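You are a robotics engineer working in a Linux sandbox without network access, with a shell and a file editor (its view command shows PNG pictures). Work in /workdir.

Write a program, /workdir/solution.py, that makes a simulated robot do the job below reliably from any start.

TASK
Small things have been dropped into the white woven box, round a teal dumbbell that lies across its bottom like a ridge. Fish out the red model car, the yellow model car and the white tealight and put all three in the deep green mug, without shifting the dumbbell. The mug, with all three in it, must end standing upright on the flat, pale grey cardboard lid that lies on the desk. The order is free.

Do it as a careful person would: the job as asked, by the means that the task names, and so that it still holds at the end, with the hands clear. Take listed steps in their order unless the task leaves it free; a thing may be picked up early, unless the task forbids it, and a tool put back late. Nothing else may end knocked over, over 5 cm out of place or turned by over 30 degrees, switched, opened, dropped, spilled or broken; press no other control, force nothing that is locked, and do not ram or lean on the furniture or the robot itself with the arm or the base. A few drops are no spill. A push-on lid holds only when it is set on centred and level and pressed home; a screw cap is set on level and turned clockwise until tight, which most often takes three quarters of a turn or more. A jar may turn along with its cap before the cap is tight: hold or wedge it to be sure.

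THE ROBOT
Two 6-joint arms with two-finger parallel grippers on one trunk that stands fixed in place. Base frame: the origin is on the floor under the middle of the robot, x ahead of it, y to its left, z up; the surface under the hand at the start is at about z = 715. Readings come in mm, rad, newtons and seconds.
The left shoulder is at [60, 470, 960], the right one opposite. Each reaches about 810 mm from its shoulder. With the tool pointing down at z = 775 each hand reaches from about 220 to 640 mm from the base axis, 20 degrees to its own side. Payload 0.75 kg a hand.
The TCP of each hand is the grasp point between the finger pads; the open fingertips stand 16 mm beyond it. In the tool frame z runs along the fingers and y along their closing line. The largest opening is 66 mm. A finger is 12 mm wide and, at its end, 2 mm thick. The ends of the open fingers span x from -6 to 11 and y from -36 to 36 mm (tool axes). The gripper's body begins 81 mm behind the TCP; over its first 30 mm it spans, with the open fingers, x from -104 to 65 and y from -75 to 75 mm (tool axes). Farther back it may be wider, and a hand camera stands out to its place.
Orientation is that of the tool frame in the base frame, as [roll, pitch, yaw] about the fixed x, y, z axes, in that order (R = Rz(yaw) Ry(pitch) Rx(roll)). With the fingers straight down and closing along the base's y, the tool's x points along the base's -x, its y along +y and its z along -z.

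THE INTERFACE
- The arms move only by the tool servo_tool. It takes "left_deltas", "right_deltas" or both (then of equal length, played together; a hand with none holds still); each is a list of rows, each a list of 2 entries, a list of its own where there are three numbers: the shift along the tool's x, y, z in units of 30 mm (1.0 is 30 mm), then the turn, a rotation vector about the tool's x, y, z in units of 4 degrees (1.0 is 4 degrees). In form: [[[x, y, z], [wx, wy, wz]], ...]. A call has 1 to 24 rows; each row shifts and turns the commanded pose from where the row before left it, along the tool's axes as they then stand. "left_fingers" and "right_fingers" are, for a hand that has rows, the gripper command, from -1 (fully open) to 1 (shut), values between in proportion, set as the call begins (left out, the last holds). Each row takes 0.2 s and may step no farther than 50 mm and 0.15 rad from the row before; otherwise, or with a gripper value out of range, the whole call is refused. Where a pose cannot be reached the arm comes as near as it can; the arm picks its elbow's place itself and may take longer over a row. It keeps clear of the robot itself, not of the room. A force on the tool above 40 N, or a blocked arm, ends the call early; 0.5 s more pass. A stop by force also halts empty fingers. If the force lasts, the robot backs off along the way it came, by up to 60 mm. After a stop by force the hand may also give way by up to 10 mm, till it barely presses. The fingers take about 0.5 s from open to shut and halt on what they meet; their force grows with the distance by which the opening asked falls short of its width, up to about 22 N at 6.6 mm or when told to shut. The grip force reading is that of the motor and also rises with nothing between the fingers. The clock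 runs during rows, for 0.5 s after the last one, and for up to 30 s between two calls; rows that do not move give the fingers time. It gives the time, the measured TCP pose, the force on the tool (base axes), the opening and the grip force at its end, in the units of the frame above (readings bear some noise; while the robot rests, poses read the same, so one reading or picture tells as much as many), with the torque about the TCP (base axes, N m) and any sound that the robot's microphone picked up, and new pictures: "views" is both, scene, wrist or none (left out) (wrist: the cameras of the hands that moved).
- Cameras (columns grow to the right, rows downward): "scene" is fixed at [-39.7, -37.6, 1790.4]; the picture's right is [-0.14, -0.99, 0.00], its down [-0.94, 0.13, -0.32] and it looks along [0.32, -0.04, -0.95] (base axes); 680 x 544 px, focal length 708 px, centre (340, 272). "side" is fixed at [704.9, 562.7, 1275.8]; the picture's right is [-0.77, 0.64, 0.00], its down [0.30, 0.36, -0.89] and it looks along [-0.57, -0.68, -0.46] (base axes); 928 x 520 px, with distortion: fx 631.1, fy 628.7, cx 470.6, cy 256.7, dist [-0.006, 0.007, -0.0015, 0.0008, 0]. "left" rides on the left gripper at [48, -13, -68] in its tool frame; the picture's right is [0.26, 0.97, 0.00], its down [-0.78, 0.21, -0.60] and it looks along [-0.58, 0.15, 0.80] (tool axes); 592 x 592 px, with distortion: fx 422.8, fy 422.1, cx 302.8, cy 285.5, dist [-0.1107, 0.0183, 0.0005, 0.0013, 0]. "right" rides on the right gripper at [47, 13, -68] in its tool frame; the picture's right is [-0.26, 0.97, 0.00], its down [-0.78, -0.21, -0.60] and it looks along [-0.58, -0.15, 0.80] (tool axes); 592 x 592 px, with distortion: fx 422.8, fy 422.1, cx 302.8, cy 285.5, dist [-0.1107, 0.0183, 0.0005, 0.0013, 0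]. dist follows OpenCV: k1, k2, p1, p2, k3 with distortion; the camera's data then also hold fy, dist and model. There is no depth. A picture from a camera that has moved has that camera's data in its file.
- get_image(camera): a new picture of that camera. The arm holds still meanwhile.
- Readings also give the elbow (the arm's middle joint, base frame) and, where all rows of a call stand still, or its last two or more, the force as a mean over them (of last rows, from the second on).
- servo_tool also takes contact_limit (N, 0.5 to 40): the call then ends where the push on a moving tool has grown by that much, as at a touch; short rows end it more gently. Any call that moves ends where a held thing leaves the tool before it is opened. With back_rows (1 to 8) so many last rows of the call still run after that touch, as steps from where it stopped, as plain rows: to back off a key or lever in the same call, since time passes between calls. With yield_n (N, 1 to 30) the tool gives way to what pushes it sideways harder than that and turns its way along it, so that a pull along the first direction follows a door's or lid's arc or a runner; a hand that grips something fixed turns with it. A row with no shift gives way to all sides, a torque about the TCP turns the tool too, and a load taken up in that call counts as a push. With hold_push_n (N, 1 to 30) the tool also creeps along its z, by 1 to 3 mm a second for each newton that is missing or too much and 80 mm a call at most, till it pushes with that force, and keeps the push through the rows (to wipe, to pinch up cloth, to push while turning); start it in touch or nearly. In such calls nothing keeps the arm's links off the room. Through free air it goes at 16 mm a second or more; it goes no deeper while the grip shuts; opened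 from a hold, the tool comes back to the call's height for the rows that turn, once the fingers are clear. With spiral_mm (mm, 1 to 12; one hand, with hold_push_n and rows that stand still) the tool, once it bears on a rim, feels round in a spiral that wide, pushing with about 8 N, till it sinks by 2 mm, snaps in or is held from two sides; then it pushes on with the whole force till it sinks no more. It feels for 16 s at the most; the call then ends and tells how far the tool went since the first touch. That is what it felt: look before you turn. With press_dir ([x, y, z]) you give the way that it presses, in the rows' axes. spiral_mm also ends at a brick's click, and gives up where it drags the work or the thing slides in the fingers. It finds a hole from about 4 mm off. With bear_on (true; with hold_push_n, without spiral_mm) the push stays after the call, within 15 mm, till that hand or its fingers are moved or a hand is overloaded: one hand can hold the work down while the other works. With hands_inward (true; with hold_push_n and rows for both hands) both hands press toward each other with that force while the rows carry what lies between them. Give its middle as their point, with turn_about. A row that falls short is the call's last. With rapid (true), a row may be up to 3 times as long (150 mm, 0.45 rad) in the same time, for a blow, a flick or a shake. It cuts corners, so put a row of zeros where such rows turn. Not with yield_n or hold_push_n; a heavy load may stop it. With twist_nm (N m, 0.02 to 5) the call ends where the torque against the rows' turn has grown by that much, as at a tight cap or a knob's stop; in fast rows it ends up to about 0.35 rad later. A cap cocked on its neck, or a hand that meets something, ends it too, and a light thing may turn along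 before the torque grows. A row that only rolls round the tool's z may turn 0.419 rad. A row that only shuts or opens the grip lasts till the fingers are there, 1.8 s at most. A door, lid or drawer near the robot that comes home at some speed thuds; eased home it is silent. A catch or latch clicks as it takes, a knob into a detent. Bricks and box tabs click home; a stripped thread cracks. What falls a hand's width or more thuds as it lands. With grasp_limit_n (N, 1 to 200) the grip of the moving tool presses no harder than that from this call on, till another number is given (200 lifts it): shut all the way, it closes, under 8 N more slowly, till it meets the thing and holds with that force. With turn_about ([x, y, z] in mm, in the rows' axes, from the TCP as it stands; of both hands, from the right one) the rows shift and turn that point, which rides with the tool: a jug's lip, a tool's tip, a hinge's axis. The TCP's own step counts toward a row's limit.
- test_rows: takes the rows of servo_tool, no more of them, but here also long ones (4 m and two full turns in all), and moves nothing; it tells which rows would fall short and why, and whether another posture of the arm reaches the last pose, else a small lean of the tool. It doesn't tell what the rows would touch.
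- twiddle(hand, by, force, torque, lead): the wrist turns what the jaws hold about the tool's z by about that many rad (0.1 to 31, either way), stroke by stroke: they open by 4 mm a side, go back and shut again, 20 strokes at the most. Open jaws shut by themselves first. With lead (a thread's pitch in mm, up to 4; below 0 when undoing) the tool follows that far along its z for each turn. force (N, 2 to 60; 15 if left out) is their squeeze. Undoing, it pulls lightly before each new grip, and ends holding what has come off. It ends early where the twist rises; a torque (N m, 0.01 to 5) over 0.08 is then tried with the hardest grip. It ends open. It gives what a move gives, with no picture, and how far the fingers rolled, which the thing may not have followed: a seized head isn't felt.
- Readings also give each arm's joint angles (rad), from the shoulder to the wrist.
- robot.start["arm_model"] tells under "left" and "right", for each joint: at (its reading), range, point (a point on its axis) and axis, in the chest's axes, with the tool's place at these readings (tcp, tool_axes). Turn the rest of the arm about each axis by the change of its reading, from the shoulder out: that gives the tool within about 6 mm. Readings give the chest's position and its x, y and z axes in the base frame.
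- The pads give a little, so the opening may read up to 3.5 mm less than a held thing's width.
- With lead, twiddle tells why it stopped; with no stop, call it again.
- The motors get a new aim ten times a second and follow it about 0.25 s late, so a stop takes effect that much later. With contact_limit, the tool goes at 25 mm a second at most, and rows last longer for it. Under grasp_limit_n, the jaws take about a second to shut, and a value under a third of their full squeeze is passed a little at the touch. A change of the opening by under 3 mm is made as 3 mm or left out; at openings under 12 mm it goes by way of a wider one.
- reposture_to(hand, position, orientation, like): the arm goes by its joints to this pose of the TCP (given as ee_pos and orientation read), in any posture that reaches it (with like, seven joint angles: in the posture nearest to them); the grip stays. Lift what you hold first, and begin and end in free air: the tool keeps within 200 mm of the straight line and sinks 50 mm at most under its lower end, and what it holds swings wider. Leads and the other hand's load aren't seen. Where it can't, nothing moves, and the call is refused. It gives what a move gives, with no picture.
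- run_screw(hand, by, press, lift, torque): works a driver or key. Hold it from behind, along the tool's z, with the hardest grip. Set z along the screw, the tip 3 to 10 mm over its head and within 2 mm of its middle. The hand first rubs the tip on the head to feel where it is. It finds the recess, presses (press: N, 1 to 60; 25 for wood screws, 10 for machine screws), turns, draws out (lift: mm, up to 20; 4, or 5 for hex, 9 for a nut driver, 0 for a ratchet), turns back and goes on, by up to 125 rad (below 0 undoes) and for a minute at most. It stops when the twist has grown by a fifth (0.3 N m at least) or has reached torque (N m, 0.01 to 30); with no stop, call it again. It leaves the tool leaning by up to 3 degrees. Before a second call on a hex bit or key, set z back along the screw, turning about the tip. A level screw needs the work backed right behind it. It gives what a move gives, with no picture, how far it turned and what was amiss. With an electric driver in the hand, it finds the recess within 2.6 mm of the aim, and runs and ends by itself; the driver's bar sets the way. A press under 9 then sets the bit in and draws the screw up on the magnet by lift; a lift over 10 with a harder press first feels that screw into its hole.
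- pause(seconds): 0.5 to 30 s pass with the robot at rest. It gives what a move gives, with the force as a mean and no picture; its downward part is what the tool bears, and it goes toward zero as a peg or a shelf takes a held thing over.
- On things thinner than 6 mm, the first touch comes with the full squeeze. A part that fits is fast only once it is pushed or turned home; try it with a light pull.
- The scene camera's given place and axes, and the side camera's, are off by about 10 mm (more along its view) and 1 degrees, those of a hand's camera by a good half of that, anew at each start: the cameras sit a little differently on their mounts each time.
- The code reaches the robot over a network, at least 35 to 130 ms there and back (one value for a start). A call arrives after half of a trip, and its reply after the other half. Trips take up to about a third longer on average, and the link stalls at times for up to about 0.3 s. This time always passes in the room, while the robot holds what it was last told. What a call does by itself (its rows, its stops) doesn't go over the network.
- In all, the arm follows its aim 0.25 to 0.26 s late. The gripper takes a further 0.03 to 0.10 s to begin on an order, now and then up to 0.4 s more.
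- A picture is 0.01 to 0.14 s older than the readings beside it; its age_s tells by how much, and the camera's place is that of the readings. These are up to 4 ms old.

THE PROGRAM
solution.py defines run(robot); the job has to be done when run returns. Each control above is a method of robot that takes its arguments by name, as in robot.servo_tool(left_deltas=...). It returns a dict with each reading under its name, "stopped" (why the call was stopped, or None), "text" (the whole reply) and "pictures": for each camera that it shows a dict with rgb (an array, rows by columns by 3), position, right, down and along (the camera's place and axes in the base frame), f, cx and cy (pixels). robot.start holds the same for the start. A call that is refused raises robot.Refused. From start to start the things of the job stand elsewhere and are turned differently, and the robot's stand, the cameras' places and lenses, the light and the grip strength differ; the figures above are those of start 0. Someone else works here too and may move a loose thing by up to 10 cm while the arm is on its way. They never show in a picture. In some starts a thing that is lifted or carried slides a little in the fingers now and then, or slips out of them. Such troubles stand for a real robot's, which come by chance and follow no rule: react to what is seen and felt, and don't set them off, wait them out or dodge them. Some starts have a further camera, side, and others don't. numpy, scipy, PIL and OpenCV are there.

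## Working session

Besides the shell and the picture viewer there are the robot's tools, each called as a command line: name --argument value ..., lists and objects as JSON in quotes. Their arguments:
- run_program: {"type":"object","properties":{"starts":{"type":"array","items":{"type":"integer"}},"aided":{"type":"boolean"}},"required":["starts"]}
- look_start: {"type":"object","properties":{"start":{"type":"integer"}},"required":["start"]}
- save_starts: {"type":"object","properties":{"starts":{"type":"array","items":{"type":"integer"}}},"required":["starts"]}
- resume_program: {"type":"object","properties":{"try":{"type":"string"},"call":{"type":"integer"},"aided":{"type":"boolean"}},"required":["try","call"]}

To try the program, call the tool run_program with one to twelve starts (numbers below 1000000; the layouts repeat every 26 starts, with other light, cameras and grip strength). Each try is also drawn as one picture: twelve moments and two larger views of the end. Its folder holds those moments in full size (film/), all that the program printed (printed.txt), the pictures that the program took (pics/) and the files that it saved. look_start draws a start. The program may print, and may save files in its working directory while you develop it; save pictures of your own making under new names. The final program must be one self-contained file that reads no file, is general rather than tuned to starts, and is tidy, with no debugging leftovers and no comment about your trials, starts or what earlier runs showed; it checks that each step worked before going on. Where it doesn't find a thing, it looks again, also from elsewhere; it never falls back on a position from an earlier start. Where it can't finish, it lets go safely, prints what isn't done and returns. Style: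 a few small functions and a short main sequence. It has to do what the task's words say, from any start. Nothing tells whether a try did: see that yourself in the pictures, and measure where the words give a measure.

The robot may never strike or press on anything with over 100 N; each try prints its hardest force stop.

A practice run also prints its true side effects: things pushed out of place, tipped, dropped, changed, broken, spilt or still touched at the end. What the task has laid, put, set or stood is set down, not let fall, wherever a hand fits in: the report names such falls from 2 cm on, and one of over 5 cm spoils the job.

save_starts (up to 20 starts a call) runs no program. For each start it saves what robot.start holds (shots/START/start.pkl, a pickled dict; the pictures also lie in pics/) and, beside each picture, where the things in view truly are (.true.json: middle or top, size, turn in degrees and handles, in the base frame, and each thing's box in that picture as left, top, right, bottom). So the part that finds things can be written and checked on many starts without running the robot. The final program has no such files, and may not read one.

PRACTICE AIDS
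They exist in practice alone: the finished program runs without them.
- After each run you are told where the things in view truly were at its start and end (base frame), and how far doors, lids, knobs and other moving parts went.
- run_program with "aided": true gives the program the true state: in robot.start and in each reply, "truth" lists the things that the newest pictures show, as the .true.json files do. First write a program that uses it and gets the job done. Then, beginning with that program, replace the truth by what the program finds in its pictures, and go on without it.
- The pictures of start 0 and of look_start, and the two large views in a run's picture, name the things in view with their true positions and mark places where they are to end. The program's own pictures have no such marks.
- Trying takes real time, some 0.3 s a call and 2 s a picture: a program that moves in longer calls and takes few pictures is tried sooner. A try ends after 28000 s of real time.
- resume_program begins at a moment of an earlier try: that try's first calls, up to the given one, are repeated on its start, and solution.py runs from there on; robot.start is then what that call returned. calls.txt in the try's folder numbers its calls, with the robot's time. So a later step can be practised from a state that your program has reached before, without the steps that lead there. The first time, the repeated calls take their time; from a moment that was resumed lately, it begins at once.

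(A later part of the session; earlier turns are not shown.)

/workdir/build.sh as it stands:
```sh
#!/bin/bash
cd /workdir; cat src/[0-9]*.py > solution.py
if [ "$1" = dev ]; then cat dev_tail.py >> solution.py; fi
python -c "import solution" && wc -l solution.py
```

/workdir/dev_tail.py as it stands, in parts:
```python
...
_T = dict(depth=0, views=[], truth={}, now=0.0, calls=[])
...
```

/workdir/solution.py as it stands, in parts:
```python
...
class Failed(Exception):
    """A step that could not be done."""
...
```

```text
truly, parts that move: model car rear wheels turns from 0 (shut) to 360 (open) degrees: -0 at the start, -0 to -0 on the way, -0 at the end; model car front wheels turns from 0 (shut) to 360 (open) degrees: -0 at the start, -0 to -0 on the way, -0 at the end; model car front wheels turns from 0 (shut) to 360 (open) degrees: -0 at the start, -0 to -0 on the way, -0 at the end; model car rear wheels turns from 0 (shut) to 360 (open) degrees: -0 at the start, -0 to -0 on the way, -0 at the end; start key slides from 0 (shut) to 2 (open) mm: -0 at the start, -0 to -0 on the way, -0 at the end; timer dial turns from 0 (shut) to 270 (open) degrees: 0 at the start, 0 to 0 on the way, 0 at the end; model car front wheels turns from 0 (shut) to 360 (open) degrees: -0 at the start, -0 to 122.8 on the way, 122.8 at the end; left pedal turns from 0 (shut) to 360 (open) degrees: -0 at the start, -0 to -0 on the way, -0 at the end

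start 30053: the program ran to its end; ended at 341 s after 213 calls; force stops 0; side effects: none; picture: runs/038_start30053/film.png
truly, at the start (base frame, mm): model car middle [380.0, 180.0, 738.0], turned -90.0 degrees; mug middle [300.0, -129.0, 762.0], turned 94.0 degrees; model car middle [340.0, 20.0, 738.0], turned -90.0 degrees; tealight middle [420.0, 20.0, 731.0], turned -90.0 degrees; box lid middle [335.0, -352.0, 721.0], turned -21.0 degrees; dumbbell middle [380.0, 100.0, 756.0], turned 0.0 degrees; woven box middle [380.0, 100.0, 782.0], turned -90.0 degrees; model car rear wheels middle [340.0, 39.0, 729.0], turned to -0.0 degrees (shut 0.0, open 360.0); model car front wheels middle [340.0, 1.0, 729.0], turned to -0.0 degrees (shut 0.0, open 360.0); model car front wheels middle [380.0, 161.0, 729.0], turned to -0.0 degrees (shut 0.0, open 360.0); model car rear wheels middle [380.0, 199.0, 729.0], turned to -0.0 degrees (shut 0.0, open 360.0); start key middle [557.0, -145.0, 751.0], slid to -0.0 (shut 0.0, open 2.0); timer dial middle [574.0, -66.0, 759.0], turned to 0.0 degrees (shut 0.0, open 270.0); stretch timer middle [570.0, -100.0, 733.0], turned -90.0 degrees; massage ball middle [610.0, 90.0, 752.0], turned -90.0 degrees; hourglass middle [685.0, -205.0, 777.0], turned -90.0 degrees
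truly, at the end (base frame, mm): model car middle [329.0, -369.0, 783.0], turned -70.0 degrees; mug middle [336.0, -334.0, 775.0], turned 94.0 degrees; model car middle [343.0, -334.0, 782.0], turned -110.0 degrees; tealight middle [332.0, -360.0, 743.0], turned -119.0 degrees; box lid middle [335.0, -352.0, 721.0], turned -21.0 degrees; dumbbell middle [380.0, 100.0, 756.0], turned 0.0 degrees; model car front wheels middle [330.0, -360.0, 802.0], turned to -338.5 degrees (shut 0.0, open 360.0); model car rear wheels middle [341.0, -340.0, 802.0], turned to -1.9 degrees (shut 0.0, open 360.0); model car rear wheels middle [330.0, -360.0, 764.0], turned to -27.0 degrees (shut 0.0, open 360.0); model car front wheels middle [339.0, -345.0, 764.0], turned to 0.9 degrees (shut 0.0, open 360.0); left pedal middle [670.0, -688.0, 896.0], turned to -0.0 degrees (shut 0.0, open 360.0); face cloth middle [661.0, -421.0, 718.0], its own corners [[506.0, -263.0, 718.0], [503.0, -565.0, 718.0], [807.0, -573.0, 718.0], [809.0, -271.0, 718.0]], 100% lying open
truly, parts that move: model car rear wheels turns from 0 (shut) to 360 (open) degrees: -0 at the start, -0 to -0 on the way, -0 at the end; model car front wheels turns from 0 (shut) to 360 (open) degrees: -0 at the start, -0 to -0 on the way, -0 at the end; model car front wheels turns from 0 (shut) to 360 (open) degrees: -0 at the start, -0 to -0 on the way, 0 at the end; model car rear wheels turns from 0 (shut) to 360 (open) degrees: -0 at the start, -0 to -0 on the way, 0 at the end; start key slides from 0 (shut) to 2 (open) mm: -0 at the start, -0 to -0 on the way, -0 at the end; timer dial turns from 0 (shut) to 270 (open) degrees: 0 at the start, 0 to 0 on the way, 0 at the end; model car rear wheels turns from 0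 (shut) to 360 (open) degrees: -0 at the start, -2 to -0 on the way, -1.9 at the end; model car front wheels turns from 0 (shut) to 360 (open) degrees: -0 at the start, -0 to 5.5 on the way, 4.6 at the end
```

```bash
cd /workdir && cat tmp/sheet.py; python tmp/sheet.py runs/038_start30049 40 215 tmp/o.png; awk '{printf "%s:%s%s ", $1,int($2),substr($4,1,1)}' runs/038_start30049/calls.txt | cut -c1-1500
```

```text
import glob,sys
from PIL import Image, ImageDraw
d,lo,hi=sys.argv[1],int(sys.argv[2]),int(sys.argv[3])
fs=[f for f in sorted(glob.glob(d+'/pics/*.png')) if lo<=int(f.split('/')[-1][:3])<=hi]
n=8;s=222
W=Image.new('RGB',(n*s,(len(fs)+n-1)//n*s))
for k,f in enumerate(fs):
    im=Image.open(f).convert('RGB').resize((s,s)); ImageDraw.Draw(im).text((4,4),f.split('/')[-1],fill=(255,0,0)); W.paste(im,(k%n*s,k//n*s))
W.save(sys.argv[4] if len(sys.argv)>4 else 'tmp/o.png')
1:1s 2:5s 3:6s 4:10s 5:10g 6:15s 7:15g 8:17s 9:17g 10:20s 11:20g 12:22s 13:22g 14:25s 15:25g 16:29s 17:29g 18:32s 19:32g 20:34s 21:34g 22:37s 23:37g 24:39s 25:39g 26:41s 27:41g 28:46s 29:50s 30:50g 31:53s 32:53g 33:56s 34:56g 35:59s 36:59g 37:62s 38:62g 39:66s 40:66g 41:70s 42:70g 43:72s 44:72g 45:75s 46:75g 47:78s 48:78g 49:81s 50:81g 51:103s 52:105s 53:106s 54:107s 55:107g 56:109s 57:110s 58:111s 59:112s 60:114s 61:115s 62:115g 63:121s 64:121g 65:122s 66:122g 67:127s 68:127g 69:133s 70:134s 71:135s 72:137s 73:137s 74:137g 75:139s 76:139s 77:141s 78:142s 79:143s 80:145s 81:145g 82:150s 83:150g 84:153s 85:153g 86:158s 87:161s 88:161g 89:169s 90:171s 91:171s 92:173s 93:174s 94:174g 95:175s 96:176s 97:178s 98:179s 99:181s 100:182s 101:182g 102:185s 103:185g 104:189s 105:189g 106:192s 107:192g 108:202s 109:205s 110:207s 111:208s 112:209s 113:210s 114:210g 115:212s 116:212s 117:213s 118:214s 119:215s 120:216s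 121:217s 122:220s 123:223s 124:226s 125:229s 126:230s 127:231s 128:232r 129:234s 130:236s 131:236g 132:241s 133:241g 134:243s 135:243g 136:246s 137:246g 138:252s 139:254s 140:254s 141:256s 142:256g 143:257s 144:258s 145:260s 146:261s 147:262s 148:264s 149:264g 150:270s 151:271s 152:271g 153:273s 154:273g 155:276s 156:276g 157:282s 158:284s 159:284s 160:286s 161:286g 162:287s 163:288s 164:290s 165:291s 166:293s 167:294s 168:295g 169:300s 170:300g 171:302s 172:302g 173:305s 174:305g 175:310s 176:312s 177:312s 178:314s 179:314g 180:315s 181:316s 182:318s 183:319s 184:321s 185:3
```

View /workdir/tmp/o.png

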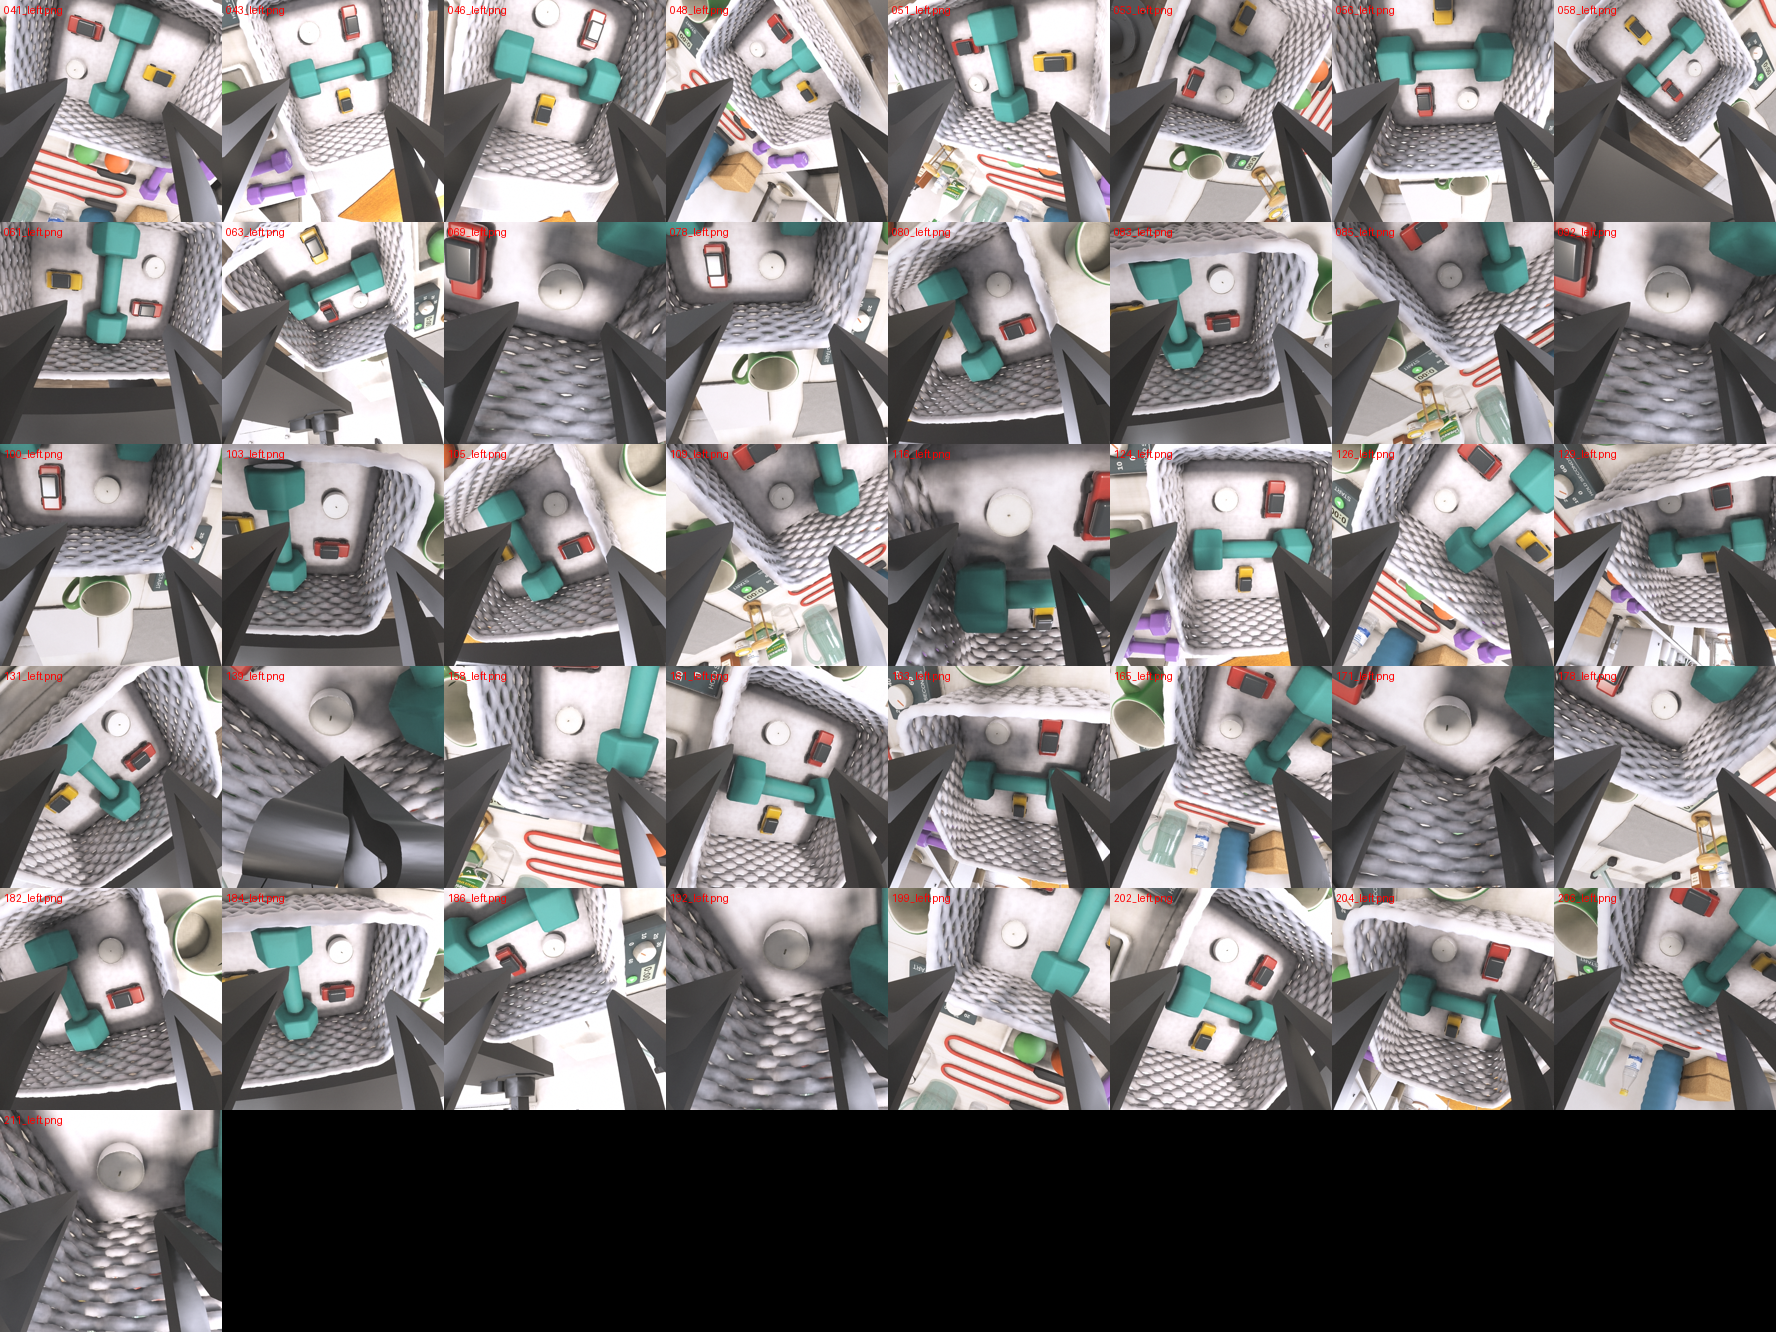

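```bash
cd /workdir && cat > tmp/early.py <<'EOF'


# ---- stop early
_pick = pick
def pick(*a):
    _T['picks'] = _T.get('picks', 0) + 1
    if _T['picks'] > MAXPICKS: raise Failed('enough')
    return _pick(*a)
_search = search
def search(arms, room, name, spots):
    return _search(arms, room, name, spots[:MAXSPOTS])
MAXPICKS, MAXSPOTS = 2, 2
EOF
./build.sh dev && cat tmp/early.py >> solution.py; python tmp/sheet.py runs/038_start30044 66 112 tmp/o.png; awk '{printf "%s:%s%s ", $1,int($2),substr($4,1,1)}' runs/038_start30044/calls.txt | cut -c330-900
```

```text
1496 solution.py
s 50:82g 51:104s 52:106s 53:107s 54:108s 55:110s 56:110s 57:110g 58:112s 59:112s 60:114s 61:115s 62:117s 63:118s 64:118s 65:121s 66:123s 67:124s 68:124g 69:126s 70:126g 71:130s 72:130g 73:134s 74:134g 75:141s 76:141g 77:144s 78:144g 79:147s 80:147g 81:152s 82:152g 83:159s 84:159g 85:162s 86:162g 87:166s 88:166g 89:170s 90:171g 91:178s 92:178g 93:180s 94:180g 95:184s 96:184g 97:188s 98:188g 99:194s 100:194g 101:197s 102:197g 103:199s 104:199g 105:204s 106:204g 107:210s 108:210g 109:214s 110:214g 111:220s 112:220g 113:224s 114:224g 115:230s 116:230g 117:232s 118:232g
```

View /workdir/tmp/o.png

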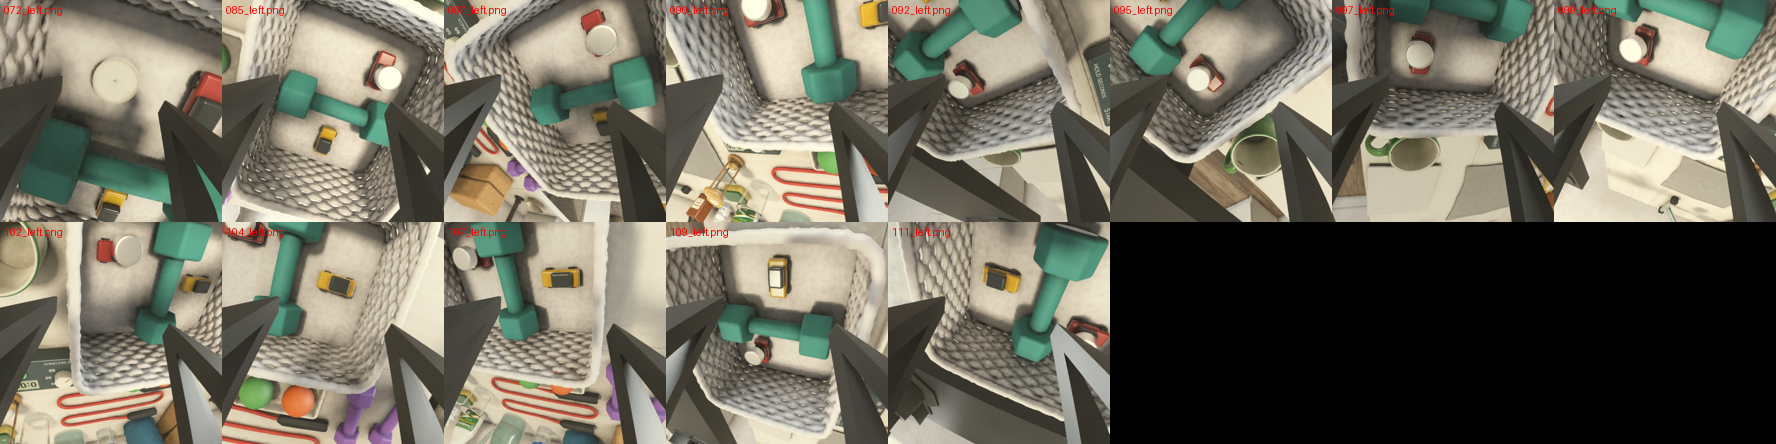

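run_program --starts '[30049]' --aided true

```text
start 30049: the program ran to its end; ended at 274 s after 177 calls; force stops 0; side effects: none; picture: runs/039_start30049/film.png
truly, at the start (base frame, mm): model car middle [380.0, 230.0, 738.0], turned -90.0 degrees; mug middle [401.0, -84.0, 762.0], turned -155.0 degrees; model car middle [340.0, 70.0, 738.0], turned -90.0 degrees; tealight middle [420.0, 70.0, 731.0], turned -90.0 degrees; box lid middle [330.0, -285.0, 721.0], turned 2.0 degrees; dumbbell middle [380.0, 150.0, 756.0], turned 0.0 degrees; woven box middle [380.0, 150.0, 782.0], turned -90.0 degrees; model car rear wheels middle [340.0, 89.0, 729.0], turned to -0.0 degrees (shut 0.0, open 360.0); model car front wheels middle [340.0, 51.0, 729.0], turned to -0.0 degrees (shut 0.0, open 360.0); model car front wheels middle [380.0, 211.0, 729.0], turned to -0.0 degrees (shut 0.0, open 360.0); model car rear wheels middle [380.0, 249.0, 729.0], turned to -0.0 degrees (shut 0.0, open 360.0); timer dial middle [574.0, -16.0, 759.0], turned to 0.0 degrees (shut 0.0, open 270.0); massage ball middle [610.0, 140.0, 752.0], turned -90.0 degrees; massage ball middle [610.0, 220.0, 752.0], turned -90.0 degrees; ball tray middle [610.0, 180.0, 730.0], turned -90.0 degrees; stretch timer middle [570.0, -50.0, 733.0], turned -90.0 degrees
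truly, at the end (base frame, mm): model car middle [381.0, 229.0, 738.0], turned -90.0 degrees; mug middle [401.0, -84.0, 762.0], turned -155.0 degrees; model car middle [342.0, 68.0, 738.0], turned -94.0 degrees; tealight middle [421.0, -82.0, 730.0], turned -104.0 degrees; box lid middle [330.0, -285.0, 721.0], turned 2.0 degrees; dumbbell middle [382.0, 149.0, 756.0], turned 0.0 degrees; model car front wheels middle [381.0, 210.0, 729.0], turned to -0.2 degrees (shut 0.0, open 360.0); woven box middle [382.0, 149.0, 782.0], turned -90.0 degrees; left pedal middle [670.0, -638.0, 896.0], turned to -0.0 degrees (shut 0.0, open 360.0); dumbbell middle [630.0, 450.0, 741.0], turned -6.0 degrees; dumbbell middle [640.0, 350.0, 741.0], turned 5.0 degrees
truly, parts that move: model car rear wheels turns from 0 (shut) to 360 (open) degrees: -0 at the start, -5.9 to -0 on the way, -5.9 at the end; model car front wheels turns from 0 (shut) to 360 (open) degrees: -0 at the start, -5.8 to -0 on the way, -5.8 at the end; model car front wheels turns from 0 (shut) to 360 (open) degrees: -0 at the start, -5.9 to -0 on the way, -5.9 at the end; model car rear wheels turns from 0 (shut) to 360 (open) degrees: -0 at the start, -5.9 to -0 on the way, -5.9 at the end; timer dial turns from 0 (shut) to 270 (open) degrees: 0 at the start, 0 to 0 on the way, 0 at the end; start key slides from 0 (shut) to 2 (open) mm: -0 at the start, -0 to -0 on the way, -0 at the end; model car rear wheels turns from 0 (shut) to 360 (open) degrees: -0 at the start, -6.1 to -0 on the way, -0.7 at the end; model car front wheels turns from 0 (shut) to 360 (open) degrees: -0 at the start, -5.9 to -0 on the way, -0.2 at the end
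Stopped: enough.
Not done: the red car isn't well inside the mug.
Not done: the yellow car isn't well inside the mug.
Not done: the mug isn't on the lid.
```

```bash
cd /workdir && ls && cat src/70_job.py
```

```text
ba.py
build.sh
dev.py
dev_collect.py
dev_tail.py
geo.py
lib0.py
mont.py
pics
rep.py
runs
shots
solution.py
src
start0
tmp
tr.sh
truth.py


# ---------------------------------------------------------------- the steps of the job

DESK_SPOTS = grid((310, 530), (-450, -250, -50, 150, 350, 550), (DESK + 15,))
# turn of the hand, its lean outward and sideways, and the camera's distance
CALIBRATION_VIEWS = [(0, 10, 0, 400), (50, 0, 10, 300), (110, 5, 15, 330), (140, -10, 15, 270), (80, -20, -5, 380),
                     (20, -15, 20, 290), (-30, 5, -20, 330), (-60, 5, -5, 260), (-100, -15, -15, 380),
                     (-140, -15, -5, 290), (-80, -12, 10, 340)]


def nearer(arms, point):
    return arms[0] if point[1] > -170 else arms[1]


def look_at(arm, room, target, radius, count=2):
    views = []
    for _ in range(count):
        arm.travel(plan_look(arm, room, target, radius, views))
        views.append(arm.look())
    return views


def look_round(arm, target):
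    """Views of the target with the joints in many different postures."""
    outward, mirror = turn("z", bearing(target - arm.shoulder)), np.sign(arm.shoulder[1])
    for yaw, out, side, distance in CALIBRATION_VIEWS:
        pose = aimed(arm, target, outward @ downward(yaw * mirror, out, side * mirror), distance)
        poses = shift(-np.arange(0, 300, 15)[:, None] * outward[:3, 0]) @ pose
        if (arm.spare(poses) > 0).any() and arm.travel(poses[np.argmax(arm.spare(poses) > 0)]):
            yield arm.look()


def glimpse_dumbbell(robot, arms, room):
    for arm in arms:
        arm.grip(66)
        arm.park()
    scene = View(robot.get_image(camera="scene")["pictures"]["scene"])
    spots = sorted(DESK_SPOTS, key=lambda spot: abs(spot[1]))
    for views in itertools.chain([[scene]], (look_at(nearer(arms, spot), room, spot, 180, 1) for spot in spots)):
        for spot in colour_spots(views, "dumbbell", DESK + 50, (45, 140)):
            return spot
    raise Failed("the dumbbell was not found")


def survey(robot, arms, room):
    """Calibrates both arms on the box and its surroundings, and finds the things of the job."""
    spot, views = glimpse_dumbbell(robot, arms, room), []
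    for attempt in range(2):
        views += look_round(arms[1], spot + (70, -150, 40 * attempt))
        views += look_round(arms[0], spot + (0, 0, 40 * attempt - 25))
        points, sound = calibrate(arms, views)
        if sound:
            break
    else:
        raise Failed("the hand cameras could not be calibrated")
    own = [view for view in views if view.arm is arms[0]]
    spot = min(colour_spots(own, "dumbbell", DESK + 45, (80, 130)) or [spot], key=lambda other: norm(other - spot))
    starts = shift(vec(*spot[:2], DESK + 41)) @ turn("z", np.arange(0, 180, 15))
    room["dumbbell"], _ = fit_solid(silhouettes(own, room, "dumbbell", spot), "dumbbell", starts, (40, 40, 5, 1, 1, 30))
    room["box"] = find_box(room["dumbbell"], points)
    found = {name: FINDERS[name](own, room, name, at(room["box"]), 175) for name in LOOSE}
    found["mug"] = find_mug(views[::2], room, "mug", vec(400, -100), 330)
    room.update({name: pose for name, pose in found.items() if pose is not None})
    if "mug" not in room:
        locate(arms, room, "mug")


def search(arms, room, name, spots):
    """Looks for a thing round one spot after the other, and closer where it shows. True once it is found."""
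    for spot in spots:
        arm = arms[1] if name not in LOOSE and spot[1] < 50 else nearer(arms, spot)
        count = 4 if name in LOOSE else 2
        views = look_at(arm, room, spot, 50 if in_box(room, spot) else 120, count)
        pose = FINDERS[name](views, room, name, spot, 170)
        if pose is not None and norm((at(pose) - spot)[:2]) > 60:
            views = look_at(arm, room, at(pose), 120 if name == "lid" else 35, count)
            pose = FINDERS[name](views, room, name, at(pose), 30)
        if pose is not None:
            room[name] = pose
            return views


def locate(arms, room, name, spot=None):
    """Looks for a thing at the spot or where it was last, then in the box, then all over the desk."""
    last = room.pop(name, None)
    first = [spot] if spot is not None else [at(last)] if last is not None else []
    inside = place(room["box"], np.concatenate([grid((0,), (-80, 80), (20,)), grid((-60, 60), (-90, 90), (20,))]))
    outside = sorted(DESK_SPOTS, key=lambda other: norm(other - (first + [vec(350, -350)])[0]))
    views = search(arms, room, name, [*first, *inside, *outside] if name in LOOSE else first + outside)
    if not views:
        raise Failed(f"the {name} was not found")
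    return views


def relocate(arms, room, name, spot=None):
    """Finds a thing anew, and with it its neighbours, which may have been pushed."""
    views = locate(arms, room, name, spot)
    for other in [other for other in LOOSE if other != name and other in room]:
        if norm(at(room[other]) - at(room[name])) < 130 and not in_mug(room, at(room[other])):
            pose = FINDERS[other](views, room, other, at(room[other]), 100)
            room[other] = room[other] if pose is None else pose


def approach(arm, room, name, pose, opening):
    """Brings the fingers straight down to the pose, which a close look at the thing first sets right.
    Returns the pose as set right, or None if the thing has gone or the way is blocked."""
    arm.travel(lifted(pose))
    arm.grip(opening)
    if arm.reach(lifted(pose), within=4) and arm.reach(lookout(arm, pose, at(room[name])), 25, within=2):
        found = recheck(arm.look(), room, name)
        if found is not None and norm(at(found) - at(room[name])) < 10:
            pose, room[name] = shift((at(found) - at(room[name])) * (1, 1, 0)) @ pose, found
            if arm.reach(shift(27 * UP) @ pose, 14) and arm.reach(shift(6 * UP) @ pose, 10):
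                return pose if arm.move(shift(-2 * UP) @ pose, 4) else None


def easiest(planner, arms, room, name):
    """The best plan of either arm, as (cost, arm, plan); the left arm is preferred."""
    plans = [planner(arm, room, name) for arm in arms]
    k = int(plans[1][-1] + 6 < plans[0][-1])
    return plans[k][-1], arms[k], plans[k][:-1]


def rake(arms, room, name):
    """Draws a thing that the fingers can't get round into the open, and finds it anew."""
    cost, arm, (pose, way) = easiest(plan_rake, arms, room, name)
    if cost < 4 * AWKWARD:
        pose = approach(arm, room, name, pose, 0)
        if pose is not None:
            arm.drag(pose, way)
            room[name] = shift(way) @ room[name]
        arm.withdraw()
    relocate(arms, room, name)


def pick(arm, room, name, grasp, opening):
    """Takes the thing and lifts it clear. Returns its pose in the tool's axes, or None."""
    grasp = approach(arm, room, name, grasp, opening)
    if grasp is not None:
        arm.grip(0)
        held = squared(inv(arm.pose) @ room[name])
        if arm.holds and arm.reach(shift(30 * UP) @ grasp, 10, within=4) and arm.holds and arm.rise() and arm.holds:
            return held


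def drop_in(arm, room, name, held):
    """Lowers the held thing into the mug and lets go. False if it is lost, or the mug is gone or out of reach."""
    opening, held = max(arm.opening + 8, 37), in_hand(arm.look(), room, name, held)
    for _ in range(4):
        release, cost = plan_release(arm, room, name, held, opening)
        before = release @ shift(vec(z=-65))
        if not (cost < AWKWARD and arm.holds and arm.travel(lifted(before)) and arm.reach(before, 25, within=3)):
            break
        planned, (held, mug) = held, look_past(arm, room, name, held)
        if mug is None:
            break
        off = (at(mug) - at(room["mug"])) * (1, 1, 0)
        if norm(off) > 8 or norm(at(held) - at(planned)) > 6:
            shift_mug(room, off)
            continue
        release = shift(0.7 * off) @ release
        if arm.reach(shift(40 * UP) @ release, 15) and arm.reach(shift(18 * UP) @ release, 10) and arm.holds:
            arm.reach(release, 6, within=3)
            mug = look_past(arm, room, name, held)[1]
            if mug is not None and norm((at(mug) - at(arm.pose @ held))[:2]) < 20:
                arm.grip(opening)
                return True
    return False


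def look_past(arm, room, name, held):
    """The held thing's pose in the tool's axes, and the mug's pose as seen past it."""
    view = arm.look()
    held = in_hand(view, room, name, held)
    view.clear &= ~view.covered_by(place(held, HULLS[name]))
    return held, recheck(view, room, "mug")


def shift_mug(room, way):
    """Notes that the mug has shifted with all that lies in it."""
    for name in [name for name in room if in_mug(room, at(room[name])) and name != "lid"]:
        room[name] = shift(way) @ room[name]


def locate_mug(arms, room):
    last = room["mug"]
    locate(arms, room, "mug")
    found, room["mug"] = room["mug"], last
    shift_mug(room, at(found) - at(last))
    room["mug"] = found


def lies_in_mug(arm, room, name):
    pose = find_in_mug(look_at(arm, room, at(room["mug"]) - 55 * UP, 15, 4), room, name)
    if pose is not None:
        room[name] = pose
    return pose is not None


def well_inside(room, name):
    return in_mug(room, at(room[name])) and room[name][2, 3] < room["mug"][2, 3] - 12


def stowed(arms, arm, room, name, spot, dropped=False):
    """Finds a thing anew, in the mug if the spot is near that. True if it is well inside."""
    if not (norm((spot - at(room["mug"]))[:2]) < 110 and lies_in_mug(arm, room, name)):
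        if not dropped:
            relocate(arms, room, name, spot)
        elif not search(arms, room, name, [spot]):
            return True                         # it was let go in the mug and lies nowhere round it
    return well_inside(room, name)


def fetch(arms, arm, room, name, grasp, opening):
    """One try at getting a thing into the mug. True if it is well inside."""
    held = pick(arm, room, name, grasp, opening)
    del room[name]
    dropped = held is not None and drop_in(arm, room, name, held)
    kept = held is not None and arm.holds
    below = vec(*at(grasp if kept else arm.pose)[:2], DESK + 20)
    arm.withdraw()
    if kept:
        bring_mug_near(arms, room)
    return stowed(arms, arm, room, name, below, dropped)


def bring_mug_near(arms, room):
    """Finds the mug anew, and stands it beside the box if the left hand can't reach over it."""
    goal, tried = at(room["box"]) + (-40, -235, 95), []
    for _ in range(3):
        locate_mug(arms, room)
        if norm((at(room["mug"]) - arms[0].shoulder)[:2]) < 700 or norm(at(room["mug"]) - goal) < 25:
            return
        carry_mug(arms[1], room, goal, tried)


def fill_mug(arms, room, todo):
    """Takes the things in their order. One that is hard to get is raked, and at last left for later;
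    one that comes to lie high on the others is dropped in anew if the fingers can get at it."""
    tries = {name: [] for name in todo}
    while todo:
        name = min(todo, key=lambda other: len(tries[other]) // 7)
        if name not in room:
            locate(arms, room, name)
        cost, arm, plan = easiest(plan_grasp, arms, room, name)
        worth_trying = cost < AWKWARD and tries[name][-3:] != [fetch] * 3
        if in_mug(room, at(room[name])) and not worth_trying:
            todo.remove(name)
        elif len(tries[name]) >= 14:
            raise Failed(f"the {name} could not be fetched")
        elif worth_trying:
            tries[name].append(fetch)
            if fetch(arms, arm, room, name, *plan):
                todo.remove(name)
        else:
            tries[name].append(rake)
            rake(arms, room, name)


def carry_mug(arm, room, goal, tried):
    """Takes the mug by its wall and carries it low, in short legs, till the middle of its rim is over the goal or
    it has slid far down in the fingers; each further try puts up with a little more. Then stands it there."""
    pinch = plan_pinch(arm, room, goal, tried[-2:])
    tried.append(inv(room["mug"]) @ pinch)
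    pinch = approach(arm, room, "mug", pinch, 28)
    if pinch is not None:
        arm.grip(0)
        pinch, start, height, slid = arm.pose, at(room["mug"]), rim_height(arm.look()), 0
        for rim in np.linspace(start, goal, int(norm(goal - start) / 40) + 2):
            hand = shift(vec(*rim[:2], DESK + 130 + slid) - start) @ pinch
            if not (arm.holds and slid < 13 + len(tried) and arm.reach(hand, 12, within=3)):
                break
            slid = max(height - rim_height(arm.look()), 0)
        shift_mug(room, (at(arm.pose) - at(pinch)) * (1, 1, 0))
        if arm.holds:
            arm.settle(shift(vec(*at(room["mug"])[:2], DESK + 95 + 13 * on_lid(room) + slid) - start) @ pinch)
        arm.grip(28)
    arm.withdraw()


def on_lid(room):
    return "lid" in room and "mug" in room and (abs(local(room["lid"], at(room["mug"]))[:2]) < (42, 57)).all()


def stand_on_lid(arms, room):
    tried = []
    while True:
        locate(arms, room, "lid")
        locate_mug(arms, room)
        if on_lid(room):
            return
        if len(tried) >= 12:
            raise Failed("the mug could not be stood on the lid")
        carry_mug(arms[1], room, vec(*at(room["lid"])[:2], DESK + 108), tried)


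def strays(arms, room):
    """The things that lay high in the mug before it was carried, and still aren't well inside."""
    high = [name for name in LOOSE if name in room and not well_inside(room, name)]
    return [name for name in high if not stowed(arms, arms[1], room, name, at(room["mug"]) * (1, 1, 0) + DESK * UP)]


def run(robot):
    arms = [Arm(robot, "left"), Arm(robot, "right")]
    arms[0].other, arms[1].other = arms[::-1]
    room, todo = {}, list(LOOSE)
    try:
        survey(robot, arms, room)
        for _ in range(2):
            fill_mug(arms, room, todo)
            stand_on_lid(arms, room)
            todo += strays(arms, room)
            if not todo:
                break
    except (Failed, robot.Refused) as failure:
        print(f"Stopped: {failure}.")
        for arm in arms:
            arm.withdraw()
    for name in todo:
        print(f"Not done: the {name} isn't well inside the mug.")
    if not on_lid(room):
        print("Not done: the mug isn't on the lid.")
    for arm in arms:
        arm.park()
```

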